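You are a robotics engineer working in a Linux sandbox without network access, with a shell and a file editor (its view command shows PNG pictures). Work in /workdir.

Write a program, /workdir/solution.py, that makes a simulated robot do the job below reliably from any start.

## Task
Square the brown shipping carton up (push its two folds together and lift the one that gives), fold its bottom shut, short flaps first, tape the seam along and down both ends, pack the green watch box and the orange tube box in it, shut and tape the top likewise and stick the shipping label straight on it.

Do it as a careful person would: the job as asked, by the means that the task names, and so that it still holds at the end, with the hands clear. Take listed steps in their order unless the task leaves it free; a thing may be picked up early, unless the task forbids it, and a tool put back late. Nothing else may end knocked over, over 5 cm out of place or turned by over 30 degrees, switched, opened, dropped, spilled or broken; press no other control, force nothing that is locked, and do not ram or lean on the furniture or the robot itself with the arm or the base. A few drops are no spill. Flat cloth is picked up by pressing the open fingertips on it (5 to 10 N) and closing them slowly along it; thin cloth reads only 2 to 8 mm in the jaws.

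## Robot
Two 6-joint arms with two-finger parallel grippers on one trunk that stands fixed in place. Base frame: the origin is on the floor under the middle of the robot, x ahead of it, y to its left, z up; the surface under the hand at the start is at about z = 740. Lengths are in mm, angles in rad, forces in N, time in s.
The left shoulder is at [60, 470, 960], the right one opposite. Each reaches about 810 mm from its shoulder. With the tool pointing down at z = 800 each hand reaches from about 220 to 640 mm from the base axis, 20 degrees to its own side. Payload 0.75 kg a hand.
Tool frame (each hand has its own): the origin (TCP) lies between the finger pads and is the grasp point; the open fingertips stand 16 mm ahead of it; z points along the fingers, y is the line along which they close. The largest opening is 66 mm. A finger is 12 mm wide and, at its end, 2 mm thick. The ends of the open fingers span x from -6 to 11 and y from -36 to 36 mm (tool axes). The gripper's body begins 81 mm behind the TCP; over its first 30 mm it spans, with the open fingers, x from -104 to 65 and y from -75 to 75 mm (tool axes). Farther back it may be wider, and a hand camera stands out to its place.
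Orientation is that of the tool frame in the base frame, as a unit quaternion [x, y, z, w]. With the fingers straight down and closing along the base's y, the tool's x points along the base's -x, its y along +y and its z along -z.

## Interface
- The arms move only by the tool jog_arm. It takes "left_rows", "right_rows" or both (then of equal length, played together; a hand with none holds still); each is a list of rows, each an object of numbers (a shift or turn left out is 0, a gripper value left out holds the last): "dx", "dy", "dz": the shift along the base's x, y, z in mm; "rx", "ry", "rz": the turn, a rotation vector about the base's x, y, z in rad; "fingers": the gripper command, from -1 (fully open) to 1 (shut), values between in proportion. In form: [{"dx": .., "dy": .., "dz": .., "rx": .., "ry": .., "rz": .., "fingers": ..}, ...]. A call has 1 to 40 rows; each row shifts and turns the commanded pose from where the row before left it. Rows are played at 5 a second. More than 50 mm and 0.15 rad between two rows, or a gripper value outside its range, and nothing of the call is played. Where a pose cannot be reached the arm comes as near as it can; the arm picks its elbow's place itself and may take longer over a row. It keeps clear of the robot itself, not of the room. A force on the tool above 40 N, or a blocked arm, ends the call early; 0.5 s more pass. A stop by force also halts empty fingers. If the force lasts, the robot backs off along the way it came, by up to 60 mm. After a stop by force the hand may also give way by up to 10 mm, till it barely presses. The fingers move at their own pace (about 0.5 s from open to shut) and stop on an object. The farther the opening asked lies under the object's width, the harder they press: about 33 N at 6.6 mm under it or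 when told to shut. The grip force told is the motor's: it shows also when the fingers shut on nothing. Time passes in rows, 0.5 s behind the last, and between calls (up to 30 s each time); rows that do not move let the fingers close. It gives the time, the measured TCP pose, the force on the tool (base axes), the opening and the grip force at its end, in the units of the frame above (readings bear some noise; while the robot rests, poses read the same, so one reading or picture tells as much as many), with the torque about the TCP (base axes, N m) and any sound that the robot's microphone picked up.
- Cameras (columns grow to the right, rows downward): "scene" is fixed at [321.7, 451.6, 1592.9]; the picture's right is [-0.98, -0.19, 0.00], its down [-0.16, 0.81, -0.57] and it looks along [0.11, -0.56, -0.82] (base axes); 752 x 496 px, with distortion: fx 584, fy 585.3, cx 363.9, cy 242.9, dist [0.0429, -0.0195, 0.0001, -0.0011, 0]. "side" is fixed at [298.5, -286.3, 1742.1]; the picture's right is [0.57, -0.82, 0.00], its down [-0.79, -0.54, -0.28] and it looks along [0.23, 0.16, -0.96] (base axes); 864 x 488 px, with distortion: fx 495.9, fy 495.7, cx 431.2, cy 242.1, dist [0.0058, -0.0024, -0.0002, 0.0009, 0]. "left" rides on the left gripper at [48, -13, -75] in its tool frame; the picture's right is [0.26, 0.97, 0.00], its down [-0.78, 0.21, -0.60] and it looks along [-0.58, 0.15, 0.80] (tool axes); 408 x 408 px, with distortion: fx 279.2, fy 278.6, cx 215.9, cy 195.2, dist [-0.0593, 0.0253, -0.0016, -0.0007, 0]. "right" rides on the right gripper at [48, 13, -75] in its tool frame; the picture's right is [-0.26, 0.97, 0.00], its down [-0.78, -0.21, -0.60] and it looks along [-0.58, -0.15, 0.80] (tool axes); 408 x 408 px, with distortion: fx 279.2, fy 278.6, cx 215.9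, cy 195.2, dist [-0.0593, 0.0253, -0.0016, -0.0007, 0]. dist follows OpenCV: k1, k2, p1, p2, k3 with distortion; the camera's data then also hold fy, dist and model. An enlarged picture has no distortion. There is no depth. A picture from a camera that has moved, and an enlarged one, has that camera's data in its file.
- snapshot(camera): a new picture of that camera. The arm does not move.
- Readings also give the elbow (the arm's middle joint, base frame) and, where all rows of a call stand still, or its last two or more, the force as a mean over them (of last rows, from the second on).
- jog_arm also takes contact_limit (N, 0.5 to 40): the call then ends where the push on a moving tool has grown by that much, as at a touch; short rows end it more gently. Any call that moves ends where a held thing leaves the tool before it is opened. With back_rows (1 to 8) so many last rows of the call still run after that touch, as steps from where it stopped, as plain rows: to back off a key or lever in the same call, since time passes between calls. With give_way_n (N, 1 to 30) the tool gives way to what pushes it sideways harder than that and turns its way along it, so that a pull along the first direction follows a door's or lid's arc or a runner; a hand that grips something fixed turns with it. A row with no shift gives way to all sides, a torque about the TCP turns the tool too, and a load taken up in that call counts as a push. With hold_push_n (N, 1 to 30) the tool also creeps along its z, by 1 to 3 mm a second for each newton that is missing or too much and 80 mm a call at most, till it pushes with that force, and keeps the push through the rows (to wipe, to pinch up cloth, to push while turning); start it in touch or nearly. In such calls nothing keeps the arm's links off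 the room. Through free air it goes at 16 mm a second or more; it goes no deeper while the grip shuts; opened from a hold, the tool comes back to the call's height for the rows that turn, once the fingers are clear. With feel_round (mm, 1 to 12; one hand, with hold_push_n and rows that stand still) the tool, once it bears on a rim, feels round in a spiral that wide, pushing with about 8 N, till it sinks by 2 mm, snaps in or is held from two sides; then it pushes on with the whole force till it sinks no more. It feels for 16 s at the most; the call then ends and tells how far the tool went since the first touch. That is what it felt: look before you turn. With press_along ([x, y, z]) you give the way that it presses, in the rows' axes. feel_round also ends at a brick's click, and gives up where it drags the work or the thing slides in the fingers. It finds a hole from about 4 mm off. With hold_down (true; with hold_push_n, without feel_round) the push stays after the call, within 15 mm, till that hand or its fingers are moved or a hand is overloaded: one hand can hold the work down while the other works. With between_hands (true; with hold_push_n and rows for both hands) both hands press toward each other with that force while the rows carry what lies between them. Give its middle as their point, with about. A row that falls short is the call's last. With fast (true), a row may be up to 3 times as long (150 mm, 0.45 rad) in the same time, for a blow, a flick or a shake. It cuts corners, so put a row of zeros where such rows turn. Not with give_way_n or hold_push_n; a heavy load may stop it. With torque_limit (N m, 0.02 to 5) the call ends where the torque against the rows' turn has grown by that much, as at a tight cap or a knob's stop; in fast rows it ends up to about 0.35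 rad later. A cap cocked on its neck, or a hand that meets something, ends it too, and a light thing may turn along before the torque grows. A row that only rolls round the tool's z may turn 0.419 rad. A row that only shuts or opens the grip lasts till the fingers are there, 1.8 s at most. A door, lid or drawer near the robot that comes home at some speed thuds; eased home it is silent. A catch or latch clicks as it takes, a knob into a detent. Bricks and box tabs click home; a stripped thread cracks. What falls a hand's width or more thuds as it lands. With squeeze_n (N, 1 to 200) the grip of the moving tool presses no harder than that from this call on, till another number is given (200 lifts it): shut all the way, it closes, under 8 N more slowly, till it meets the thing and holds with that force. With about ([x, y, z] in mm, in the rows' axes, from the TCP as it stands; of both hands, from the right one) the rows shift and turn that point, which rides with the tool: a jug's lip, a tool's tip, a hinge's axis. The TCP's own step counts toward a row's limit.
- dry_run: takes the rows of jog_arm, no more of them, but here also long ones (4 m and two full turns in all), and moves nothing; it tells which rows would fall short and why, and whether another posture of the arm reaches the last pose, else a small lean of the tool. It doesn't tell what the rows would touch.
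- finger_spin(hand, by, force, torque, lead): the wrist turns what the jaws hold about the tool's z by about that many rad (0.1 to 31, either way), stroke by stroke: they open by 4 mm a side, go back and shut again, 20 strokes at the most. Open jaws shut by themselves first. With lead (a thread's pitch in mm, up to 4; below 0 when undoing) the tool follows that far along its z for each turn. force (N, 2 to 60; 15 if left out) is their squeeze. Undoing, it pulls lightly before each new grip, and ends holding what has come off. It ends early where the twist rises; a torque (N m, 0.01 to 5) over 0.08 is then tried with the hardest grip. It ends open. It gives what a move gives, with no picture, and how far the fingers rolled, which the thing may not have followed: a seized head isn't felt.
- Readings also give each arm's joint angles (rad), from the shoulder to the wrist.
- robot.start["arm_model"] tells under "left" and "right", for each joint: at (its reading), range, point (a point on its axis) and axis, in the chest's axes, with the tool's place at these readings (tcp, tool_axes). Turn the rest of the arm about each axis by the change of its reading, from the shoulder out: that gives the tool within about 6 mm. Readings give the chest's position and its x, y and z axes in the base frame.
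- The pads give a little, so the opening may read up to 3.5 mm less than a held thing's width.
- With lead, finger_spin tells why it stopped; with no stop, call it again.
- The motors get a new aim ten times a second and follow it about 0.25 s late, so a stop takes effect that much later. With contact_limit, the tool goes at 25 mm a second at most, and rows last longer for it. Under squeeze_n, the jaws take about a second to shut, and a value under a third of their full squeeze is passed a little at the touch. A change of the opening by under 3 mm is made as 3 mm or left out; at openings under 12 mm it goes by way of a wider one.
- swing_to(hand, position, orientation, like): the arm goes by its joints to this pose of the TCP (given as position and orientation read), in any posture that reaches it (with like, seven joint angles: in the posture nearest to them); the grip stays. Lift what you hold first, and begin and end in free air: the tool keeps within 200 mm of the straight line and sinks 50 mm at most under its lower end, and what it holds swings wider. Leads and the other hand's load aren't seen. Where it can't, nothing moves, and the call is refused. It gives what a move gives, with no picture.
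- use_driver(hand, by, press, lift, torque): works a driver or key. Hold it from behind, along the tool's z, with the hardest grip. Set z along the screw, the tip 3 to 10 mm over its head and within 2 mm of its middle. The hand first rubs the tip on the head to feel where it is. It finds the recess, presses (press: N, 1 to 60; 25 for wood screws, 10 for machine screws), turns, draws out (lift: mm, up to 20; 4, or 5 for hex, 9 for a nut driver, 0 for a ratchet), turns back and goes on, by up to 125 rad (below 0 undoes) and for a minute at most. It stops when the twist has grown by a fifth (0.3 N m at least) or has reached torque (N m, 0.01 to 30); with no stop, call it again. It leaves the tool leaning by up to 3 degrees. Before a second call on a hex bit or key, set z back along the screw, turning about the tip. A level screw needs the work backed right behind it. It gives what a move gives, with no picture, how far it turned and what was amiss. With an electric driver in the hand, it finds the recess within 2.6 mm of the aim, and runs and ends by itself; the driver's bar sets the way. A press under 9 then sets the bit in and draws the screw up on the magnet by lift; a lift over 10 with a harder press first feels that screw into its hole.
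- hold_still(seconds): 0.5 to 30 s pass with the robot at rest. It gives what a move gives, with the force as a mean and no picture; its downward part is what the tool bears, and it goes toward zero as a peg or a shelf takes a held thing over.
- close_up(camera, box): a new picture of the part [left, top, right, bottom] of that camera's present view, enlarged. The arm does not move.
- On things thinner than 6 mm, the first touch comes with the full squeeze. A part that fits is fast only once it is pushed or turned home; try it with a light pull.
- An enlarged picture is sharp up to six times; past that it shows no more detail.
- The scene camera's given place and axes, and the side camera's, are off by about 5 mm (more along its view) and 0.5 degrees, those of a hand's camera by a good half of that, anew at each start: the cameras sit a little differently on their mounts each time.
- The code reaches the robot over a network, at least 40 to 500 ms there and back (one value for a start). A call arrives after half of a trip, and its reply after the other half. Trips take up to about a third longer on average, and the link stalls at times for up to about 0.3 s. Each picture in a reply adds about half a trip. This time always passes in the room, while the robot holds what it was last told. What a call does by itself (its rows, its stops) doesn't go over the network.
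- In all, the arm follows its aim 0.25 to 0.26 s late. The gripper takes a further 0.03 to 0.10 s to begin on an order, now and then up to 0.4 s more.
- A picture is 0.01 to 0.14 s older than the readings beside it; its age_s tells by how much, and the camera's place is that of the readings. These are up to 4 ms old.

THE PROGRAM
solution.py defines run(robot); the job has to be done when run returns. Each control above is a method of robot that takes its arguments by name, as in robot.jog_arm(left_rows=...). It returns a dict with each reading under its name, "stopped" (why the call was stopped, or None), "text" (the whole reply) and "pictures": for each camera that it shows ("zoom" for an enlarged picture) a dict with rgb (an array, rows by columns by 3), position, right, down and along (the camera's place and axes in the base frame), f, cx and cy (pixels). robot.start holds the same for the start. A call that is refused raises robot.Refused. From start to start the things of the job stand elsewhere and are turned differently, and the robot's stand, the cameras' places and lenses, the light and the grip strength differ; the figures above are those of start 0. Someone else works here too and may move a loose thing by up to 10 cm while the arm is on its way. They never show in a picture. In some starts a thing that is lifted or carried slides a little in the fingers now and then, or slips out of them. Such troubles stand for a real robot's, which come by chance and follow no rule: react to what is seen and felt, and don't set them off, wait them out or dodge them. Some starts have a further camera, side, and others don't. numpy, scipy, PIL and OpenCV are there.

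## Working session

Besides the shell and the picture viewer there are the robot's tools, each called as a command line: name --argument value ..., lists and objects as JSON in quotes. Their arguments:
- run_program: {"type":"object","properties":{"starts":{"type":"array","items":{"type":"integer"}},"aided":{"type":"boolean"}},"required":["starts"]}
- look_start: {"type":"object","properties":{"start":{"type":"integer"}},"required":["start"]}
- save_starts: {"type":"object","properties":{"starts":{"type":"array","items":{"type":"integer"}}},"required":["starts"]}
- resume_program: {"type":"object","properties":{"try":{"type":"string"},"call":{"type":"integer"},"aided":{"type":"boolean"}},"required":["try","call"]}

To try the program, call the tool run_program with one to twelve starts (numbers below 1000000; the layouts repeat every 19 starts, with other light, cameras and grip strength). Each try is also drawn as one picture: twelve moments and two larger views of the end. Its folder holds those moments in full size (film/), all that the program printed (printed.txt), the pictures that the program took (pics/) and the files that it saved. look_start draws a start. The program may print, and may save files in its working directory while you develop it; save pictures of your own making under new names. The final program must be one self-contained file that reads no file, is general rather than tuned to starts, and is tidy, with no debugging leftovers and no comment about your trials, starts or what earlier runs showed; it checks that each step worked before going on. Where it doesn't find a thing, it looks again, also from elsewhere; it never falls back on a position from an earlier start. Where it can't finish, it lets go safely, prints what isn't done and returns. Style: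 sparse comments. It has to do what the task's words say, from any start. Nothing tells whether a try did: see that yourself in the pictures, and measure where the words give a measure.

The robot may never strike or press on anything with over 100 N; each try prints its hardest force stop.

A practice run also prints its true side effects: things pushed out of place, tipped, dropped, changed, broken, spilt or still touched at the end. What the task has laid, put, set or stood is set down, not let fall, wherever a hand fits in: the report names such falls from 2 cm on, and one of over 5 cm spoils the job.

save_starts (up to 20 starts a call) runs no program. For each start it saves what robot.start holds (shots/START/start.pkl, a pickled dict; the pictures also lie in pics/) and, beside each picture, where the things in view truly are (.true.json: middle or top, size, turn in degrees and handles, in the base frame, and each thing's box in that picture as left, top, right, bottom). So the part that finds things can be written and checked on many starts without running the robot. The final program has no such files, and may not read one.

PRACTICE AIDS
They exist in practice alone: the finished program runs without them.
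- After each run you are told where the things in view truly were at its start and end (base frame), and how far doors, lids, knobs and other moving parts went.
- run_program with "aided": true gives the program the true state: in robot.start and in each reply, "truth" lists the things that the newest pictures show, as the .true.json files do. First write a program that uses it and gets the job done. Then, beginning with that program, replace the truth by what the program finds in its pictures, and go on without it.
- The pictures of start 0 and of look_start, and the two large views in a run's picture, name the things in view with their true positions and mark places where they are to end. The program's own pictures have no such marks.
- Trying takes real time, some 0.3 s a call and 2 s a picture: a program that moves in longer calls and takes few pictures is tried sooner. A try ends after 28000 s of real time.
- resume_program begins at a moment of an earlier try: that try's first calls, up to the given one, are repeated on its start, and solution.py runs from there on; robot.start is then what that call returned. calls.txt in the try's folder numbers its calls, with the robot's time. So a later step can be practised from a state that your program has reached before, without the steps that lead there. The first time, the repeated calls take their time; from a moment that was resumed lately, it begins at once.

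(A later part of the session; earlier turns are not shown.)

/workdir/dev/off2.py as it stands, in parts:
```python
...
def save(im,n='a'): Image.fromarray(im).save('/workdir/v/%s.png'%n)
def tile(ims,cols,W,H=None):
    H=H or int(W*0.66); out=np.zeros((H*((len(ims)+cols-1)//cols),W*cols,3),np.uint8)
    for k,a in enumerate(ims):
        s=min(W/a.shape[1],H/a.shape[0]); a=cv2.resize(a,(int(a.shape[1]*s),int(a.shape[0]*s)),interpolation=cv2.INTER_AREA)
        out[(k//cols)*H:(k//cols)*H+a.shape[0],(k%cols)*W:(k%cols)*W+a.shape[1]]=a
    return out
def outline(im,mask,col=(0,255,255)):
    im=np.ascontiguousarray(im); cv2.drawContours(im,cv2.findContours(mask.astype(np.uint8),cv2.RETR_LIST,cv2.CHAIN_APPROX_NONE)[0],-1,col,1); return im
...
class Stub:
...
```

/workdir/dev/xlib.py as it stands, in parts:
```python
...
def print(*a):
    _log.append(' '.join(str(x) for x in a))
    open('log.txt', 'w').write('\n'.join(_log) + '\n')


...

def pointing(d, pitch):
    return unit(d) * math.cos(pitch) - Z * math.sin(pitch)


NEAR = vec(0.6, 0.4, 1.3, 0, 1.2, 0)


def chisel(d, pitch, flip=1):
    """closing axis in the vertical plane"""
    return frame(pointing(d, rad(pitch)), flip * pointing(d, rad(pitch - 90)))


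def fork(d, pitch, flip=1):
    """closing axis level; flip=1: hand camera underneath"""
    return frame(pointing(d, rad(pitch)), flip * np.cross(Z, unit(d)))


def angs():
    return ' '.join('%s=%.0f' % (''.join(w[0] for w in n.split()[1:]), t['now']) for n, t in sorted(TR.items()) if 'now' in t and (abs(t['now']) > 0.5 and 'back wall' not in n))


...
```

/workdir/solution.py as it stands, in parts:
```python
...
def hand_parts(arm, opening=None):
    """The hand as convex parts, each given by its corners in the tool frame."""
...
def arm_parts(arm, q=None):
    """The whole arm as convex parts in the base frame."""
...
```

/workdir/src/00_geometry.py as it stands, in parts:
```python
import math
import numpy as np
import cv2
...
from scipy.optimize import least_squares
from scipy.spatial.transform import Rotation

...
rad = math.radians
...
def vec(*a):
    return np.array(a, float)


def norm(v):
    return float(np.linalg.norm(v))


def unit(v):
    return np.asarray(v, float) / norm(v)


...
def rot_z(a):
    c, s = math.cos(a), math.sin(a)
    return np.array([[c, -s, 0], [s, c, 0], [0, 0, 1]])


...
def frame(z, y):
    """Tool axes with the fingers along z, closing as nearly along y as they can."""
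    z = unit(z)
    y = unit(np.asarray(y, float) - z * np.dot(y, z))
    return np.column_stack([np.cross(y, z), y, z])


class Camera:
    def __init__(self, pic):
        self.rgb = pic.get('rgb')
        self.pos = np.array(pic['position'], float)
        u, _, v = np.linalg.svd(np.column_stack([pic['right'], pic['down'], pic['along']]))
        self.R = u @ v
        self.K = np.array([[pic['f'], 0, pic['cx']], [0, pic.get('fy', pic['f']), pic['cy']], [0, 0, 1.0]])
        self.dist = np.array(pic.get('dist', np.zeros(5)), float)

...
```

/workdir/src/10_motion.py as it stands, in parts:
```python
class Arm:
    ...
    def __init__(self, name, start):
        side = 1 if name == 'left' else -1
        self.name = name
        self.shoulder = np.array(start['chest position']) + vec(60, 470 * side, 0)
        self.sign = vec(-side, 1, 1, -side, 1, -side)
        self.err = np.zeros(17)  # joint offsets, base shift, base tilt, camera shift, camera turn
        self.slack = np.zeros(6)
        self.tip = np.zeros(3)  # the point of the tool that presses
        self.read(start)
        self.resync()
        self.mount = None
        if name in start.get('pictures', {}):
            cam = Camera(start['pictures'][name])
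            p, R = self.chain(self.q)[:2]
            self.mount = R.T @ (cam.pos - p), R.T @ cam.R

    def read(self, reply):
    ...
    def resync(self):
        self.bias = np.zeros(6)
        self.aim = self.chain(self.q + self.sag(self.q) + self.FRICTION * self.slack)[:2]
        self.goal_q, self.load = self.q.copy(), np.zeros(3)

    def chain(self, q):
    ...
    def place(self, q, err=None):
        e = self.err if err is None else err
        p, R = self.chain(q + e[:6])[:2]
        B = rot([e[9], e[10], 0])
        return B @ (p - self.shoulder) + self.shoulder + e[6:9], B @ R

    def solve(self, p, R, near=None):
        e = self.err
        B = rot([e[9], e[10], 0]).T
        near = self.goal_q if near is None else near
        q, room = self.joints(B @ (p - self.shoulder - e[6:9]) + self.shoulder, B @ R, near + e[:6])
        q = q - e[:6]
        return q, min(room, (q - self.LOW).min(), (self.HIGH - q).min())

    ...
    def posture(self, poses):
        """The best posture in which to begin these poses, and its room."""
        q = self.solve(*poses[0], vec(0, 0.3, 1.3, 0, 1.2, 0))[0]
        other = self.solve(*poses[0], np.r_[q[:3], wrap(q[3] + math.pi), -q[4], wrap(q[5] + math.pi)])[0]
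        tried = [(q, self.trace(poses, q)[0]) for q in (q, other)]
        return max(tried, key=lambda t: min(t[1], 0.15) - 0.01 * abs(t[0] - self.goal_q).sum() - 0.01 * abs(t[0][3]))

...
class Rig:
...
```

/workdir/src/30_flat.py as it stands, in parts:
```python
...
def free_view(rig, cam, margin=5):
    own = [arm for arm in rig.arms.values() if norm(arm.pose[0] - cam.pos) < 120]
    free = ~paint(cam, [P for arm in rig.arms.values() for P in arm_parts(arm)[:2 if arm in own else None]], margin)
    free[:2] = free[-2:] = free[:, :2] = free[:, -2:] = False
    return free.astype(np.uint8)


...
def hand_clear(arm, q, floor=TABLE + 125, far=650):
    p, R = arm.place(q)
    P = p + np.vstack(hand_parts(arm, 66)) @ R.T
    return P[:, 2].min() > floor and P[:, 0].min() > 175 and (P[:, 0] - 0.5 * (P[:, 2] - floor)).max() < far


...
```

View /workdir/v/a.png

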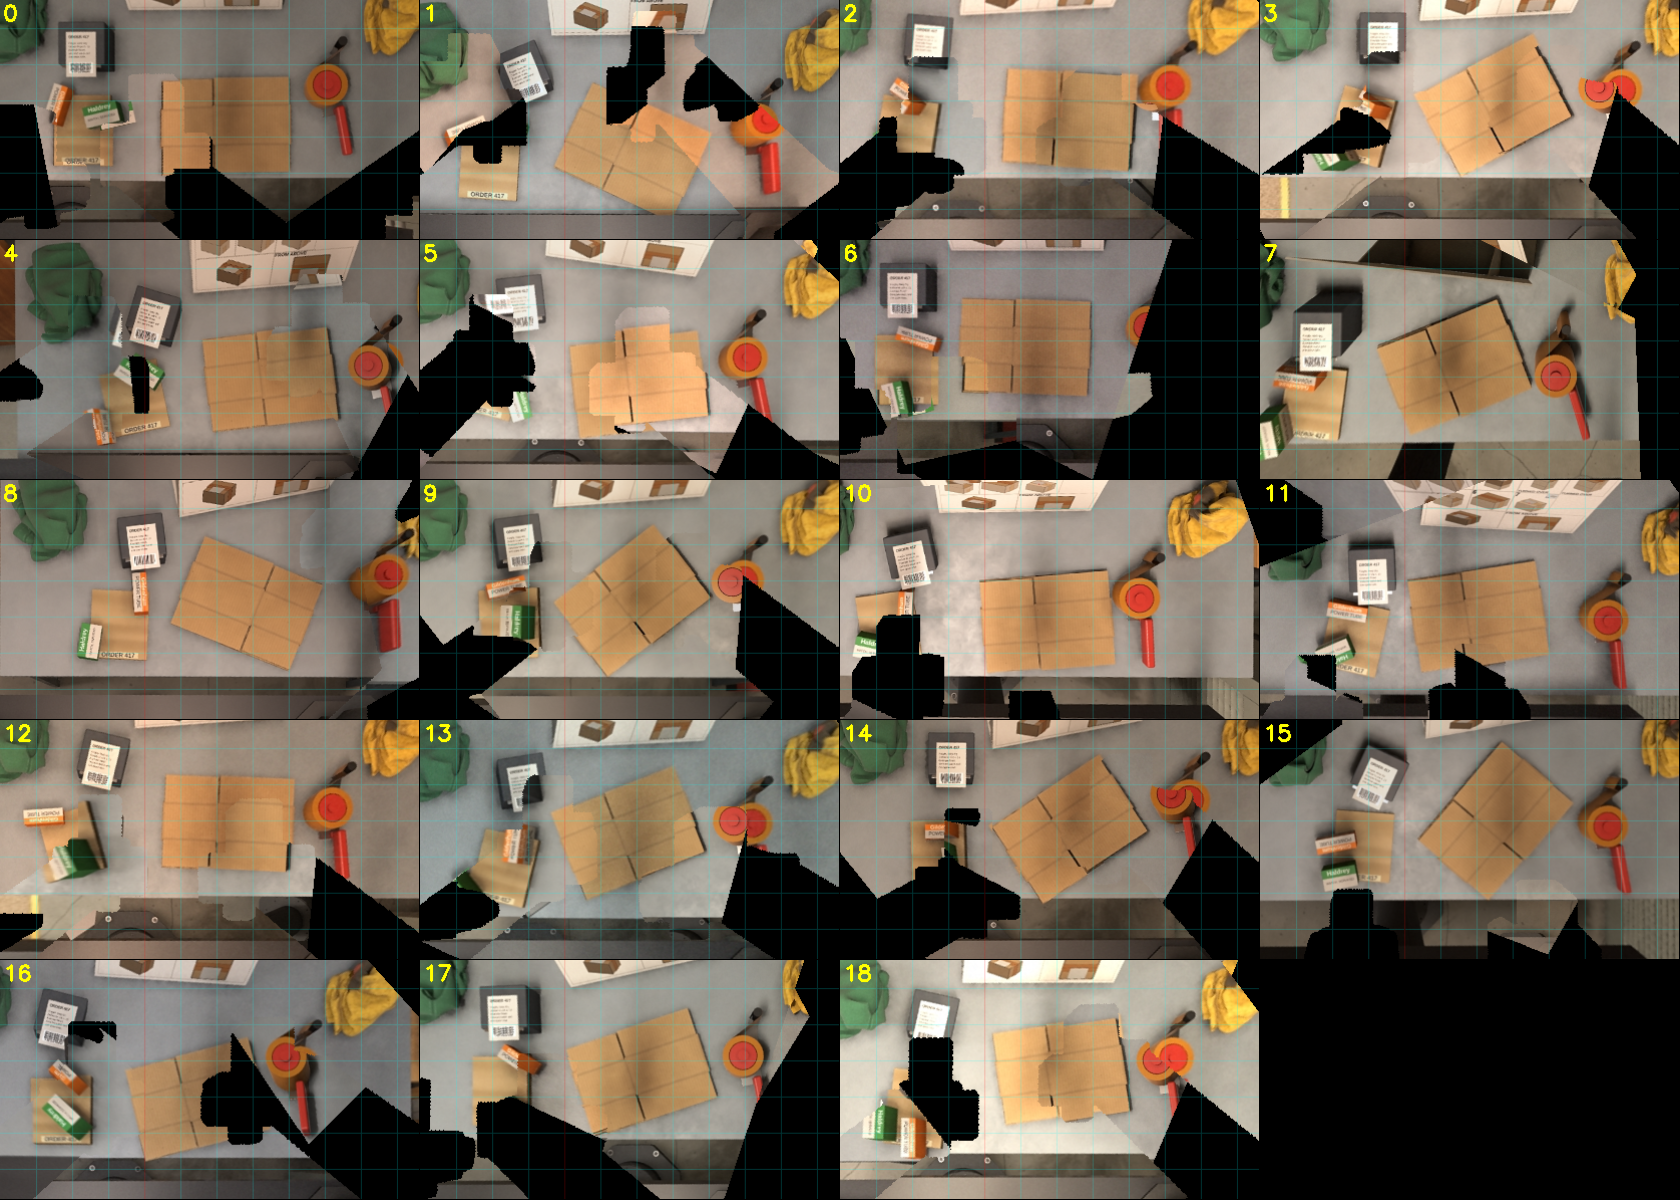

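```bash
cd /workdir
cat > src/20_body.py <<'E'


def corners(x, y, z):
    return np.array([(a, b, c) for a in x for b in y for c in z], float)


def solids(*shapes):
    """Convex solids, each as its eight corners and its three axes."""
    return np.array([np.vstack([points, np.eye(3)]) for points in shapes]).reshape(-1, 11, 3)


def placed(parts, p, R):
    parts = parts @ R.T
    parts[:, :8] += p
    return parts


def block(centre, R, size):
    return placed(solids(corners(*np.outer(size, (-0.5, 0.5)))), centre, R)


def gaps(A, B, far=60.0):
    """The distance, or a little less, from each solid of A to the nearest of B; below 0 they overlap."""
    low_a, high_a, low_b, high_b = A[:, None, :8].min(2), A[:, None, :8].max(2), B[:, :8].min(1), B[:, :8].max(1)
    rough = np.minimum(far, np.linalg.norm(np.maximum(0, np.maximum(low_a - high_b, low_b - high_a)), axis=-1))
    i, j = np.nonzero(rough < far)
    if len(i):
        a, b = A[i], B[j]
        across = np.cross(a[:, 8:, None], b[:, None, 8:]).reshape(-1, 9, 3) + 1e-7
        axes = np.concatenate([a[:, 8:], b[:, 8:], across / np.linalg.norm(across, axis=-1, keepdims=True)], 1)
        pa, pb = axes @ a[:, :8].transpose(0, 2, 1), axes @ b[:, :8].transpose(0, 2, 1)
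        apart = np.maximum(pa.min(2) - pb.max(2), pb.min(2) - pa.max(2)).max(1)
        rough[i, j] = np.where(rough[i, j] > 0, np.maximum(apart, rough[i, j]), apart)
    return np.minimum(far, rough.min(1, initial=far))


FINGER_CUTS = [corners((-w, w), (0, t), (z,)) for z, w, t in ((16, 6, 2), (-8, 14, 17), (-32, 22, 32), (-81, 32, 38))]
FINGER = [np.vstack(pair) for pair in zip(FINGER_CUTS, FINGER_CUTS[1:])]
FINGERS = 2 * len(FINGER)


@functools.lru_cache(None)
def hand_solids(name, opening):
    """The fingers and the gripper's body in the tool frame."""
    side = 1 if name == 'left' else -1
    return solids(*[(piece + opening / 2 * Y) * (1, s, 1) for piece in FINGER for s in (1, -1)],
                  corners((-33, 33), (-75, 75), (-128, -81)), corners((33, 65), (-13 * side - 16, -13 * side + 16), (-111, -79)),
                  corners((-118, -33), (-30, 30), (-145, -85)), corners((-35, 35), (-40, 40), (-228, -128)))


def arm_solids(arm, q=None, opening=None):
    """The hand, what it holds, the forearm and the upper arm."""
    q = arm.q if q is None else q
    elbow, wrist = arm.chain(q + arm.err[:6])[2:]
    side = rot_z(q[0] * arm.sign[0])[:, 1]
    hand = np.concatenate([hand_solids(arm.name, round(arm.opening if opening is None else opening)), arm.held])
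    links = [block((a + b) / 2, frame(b - a, side), (w, w, norm(b - a) + 50)) for a, b, w in ((elbow, wrist, 80), (arm.shoulder, elbow, 120))]
    return np.concatenate([placed(hand, *arm.place(q))] + links)


TRUNK = solids(corners((-300, 160), (-700, 700), (0, 845)),
               *[corners((-45, 165), (y - 105, y + 105), (0, 1000)) for y in (-470, 470)])


def clearance(arm, qs, things, opening=None, skip=0):
    """For each posture, the arm's distance from the things and its hand's from the trunk; skip leaves out the foremost solids."""
    parts = np.array([arm_solids(arm, q, opening) for q in qs])
    return np.minimum(gaps(parts[:, skip:].reshape(-1, 11, 3), things).reshape(len(qs), -1).min(1),
                      gaps(parts[:, :-2].reshape(-1, 11, 3), TRUNK).reshape(len(qs), -1).min(1) - 10)


def find_way(arm, q0, q1, things, opening=None, allowed=lambda q: True, margin=28):
    """Postures that lead from q0 to q1 clear of the things, or None."""
    weight = vec(500, 450, 350, 130, 200, 90)
    ends = np.minimum(margin, clearance(arm, [q0, q1], things, opening)) - 3

    def free(a, b):
        qs = a + np.linspace(0, 1, int(norm((b - a) * weight) / 22) + 3)[1:-1, None] * (b - a)
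        need = np.minimum(*[end + 0.15 * np.linalg.norm((qs - q) * weight, axis=1) for end, q in zip(ends, (q0, q1))])
        return all(map(allowed, qs)) and (clearance(arm, qs, things, opening) >= np.minimum(margin, need)).all()

    if free(q0, q1):
        return [q1]
    nodes, rng = [], np.random.default_rng(0)
    for q in (q0, q1):
        p, R = arm.place(q)
        home = unit((arm.shoulder - p) * (1, 1, 0))
        for d in (60 * Z, 140 * Z, 240 * Z, -70 * R[:, 2], 90 * (Z - R[:, 2]), 90 * (Z + home), 190 * (Z + home), 120 * home):
            node, room = arm.solve(p + d, R, q)
            nodes += [node] * int(room > 0)
    for spread in (0.15, 0.35, 0.7):
        mix = rng.uniform(0, 1, (40, 1))
        nodes += list(np.clip(q0 + mix * (q1 - q0) + rng.normal(0, spread, (40, 6)) - (0, spread, 0, 0, 0, 0), arm.LOW + 0.05, arm.HIGH - 0.05))
        nodes = [q for q, gap in zip(nodes, clearance(arm, nodes, things, opening)) if gap > min(margin, ends.min() + 10) and allowed(q)]
        points = np.array([q0, q1] + nodes)
        cost = np.linalg.norm((points[:, None] - points) * weight, axis=2) + 60
        cost[0, 1] = cost[1, 0] = 0
        known = set()
        for _ in range(150):
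            before = dijkstra(cost, indices=1, return_predecessors=True)[1]
            if before[0] < 0:
                break
            way = [0]
            while way[-1] != 1:
                way.append(before[way[-1]])
            for i, j in zip(way, way[1:]):
                if (i, j) not in known and not free(points[i], points[j]):
                    cost[i, j] = cost[j, i] = 0
                    break
                known.add((i, j))
            else:
                return list(points[way[1:]])
    return None


def paint(cam, parts, margin=0):
    """The pixels that these solids cover."""
    mask = np.zeros(cam.rgb.shape[:2], np.uint8)
    for P in parts[:, :8]:
        depth = (P - cam.pos) @ cam.R[:, 2] - 12
        if depth.max() > 0:
            A, B, a, b = P[depth > 0], P[depth <= 0], depth[depth > 0], depth[depth <= 0]
            t = (a[:, None] / (a[:, None] - b))[..., None]
            P = np.vstack([A, (A[:, None] + t * (B - A[:, None])).reshape(-1, 3)])
            c = (P - cam.pos) @ cam.R
            uv = c[:, :2] / c[:, 2:] * np.diag(cam.K)[:2] + cam.K[:2, 2]
            cv2.fillConvexPoly(mask, cv2.convexHull(np.round(uv).astype(np.int32)), 1)
    return cv2.dilate(mask, np.ones((2 * margin + 1,) * 2)) > 0
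E
python3 - <<'E'
import re
p='/workdir/src/00_geometry.py'; s=open(p).read()
s=s.replace("import math\n","import functools\nimport math\n").replace("from scipy.spatial","from scipy.sparse.csgraph import dijkstra\nfrom scipy.spatial")
s=s.replace('''class Camera:''','''def pointing(d, pitch):
    return unit(d) * math.cos(rad(pitch)) - Z * math.sin(rad(pitch))


def chisel(d, pitch, flip=1):
    """Tool axes that point along d, pitch degrees down, with one finger above the other."""
    return frame(pointing(d, pitch), flip * pointing(d, pitch - 90))


def fork(d, pitch, flip=1):
    """Likewise with the fingers side by side; unflipped, the hand's camera is underneath."""
    return frame(pointing(d, pitch), flip * np.cross(Z, unit(d)))


def with_point(tip, P, R):
    """The pose that has this point of the tool at P."""
    return P - R @ tip, R


class Camera:''')
open(p,'w').write(s)
p='/workdir/src/10_motion.py'; s=open(p).read()
s=s.replace("        self.read(start)\n        self.resync()","        self.held = solids()\n        self.read(start)\n        self.resync()")
open(p,'w').write(s)
p='/workdir/src/30_flat.py'; s=open(p).read()
s=s.replace("""[P for arm in rig.arms.values() for P in arm_parts(arm)[:2 if arm in own else None]]""","""np.concatenate([arm_solids(arm)[:FINGERS if arm in own else None] for arm in rig.arms.values()])""")
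s=s.replace("np.vstack(hand_parts(arm, 66)) @ R.T","hand_solids(arm.name, 66)[:, :8].reshape(-1, 3) @ R.T")
open(p,'w').write(s)
p='/workdir/dev/xlib.py'; s=open(p).read()
s=re.sub(r"def pointing\(d, pitch\):.*?\n\n\n","",s,flags=re.S,count=1)
s=re.sub(r"def chisel\(.*?\n\n\n","",s,flags=re.S,count=1)
s=re.sub(r"def fork\(.*?\n\n\n","",s,flags=re.S,count=1)
open(p,'w').write(s)
E
python3 - <<'E'
exec(open('/workdir/dev/off2.py').read())
import time
rig=Rig(Stub(0)); a=rig.right
things=np.concatenate([solids(corners((285,1000),(-900,900),(0,740))),block(vec(405,-75,830),np.eye(3),(217,157,182)),arm_solids(rig.left)])
q0=a.posture([(vec(400,-250,800),chisel(Y,30))])[0]; q1=a.posture([(vec(560,-120,900),fork(X+Y,70))])[0]
t=time.time(); print(clearance(a,[q0,q1],things)); w=find_way(a,q0,q1,things); print(w,time.time()-t)
ims=[outline(c.rgb.copy(),free_view(rig,c,0)==0) for c in (rig.fixed['scene'],rig.fixed['side'])]
save(tile(ims,2,800))
E
```

```text
[ 19.7 -18.3]
[array([ 0.4,  0.5,  1.1,  0.3,  1. , -0.3]), array([ 0.6,  0.7,  1. ,  0.1,  1.1, -0.2])] 0.0720374584197998
```

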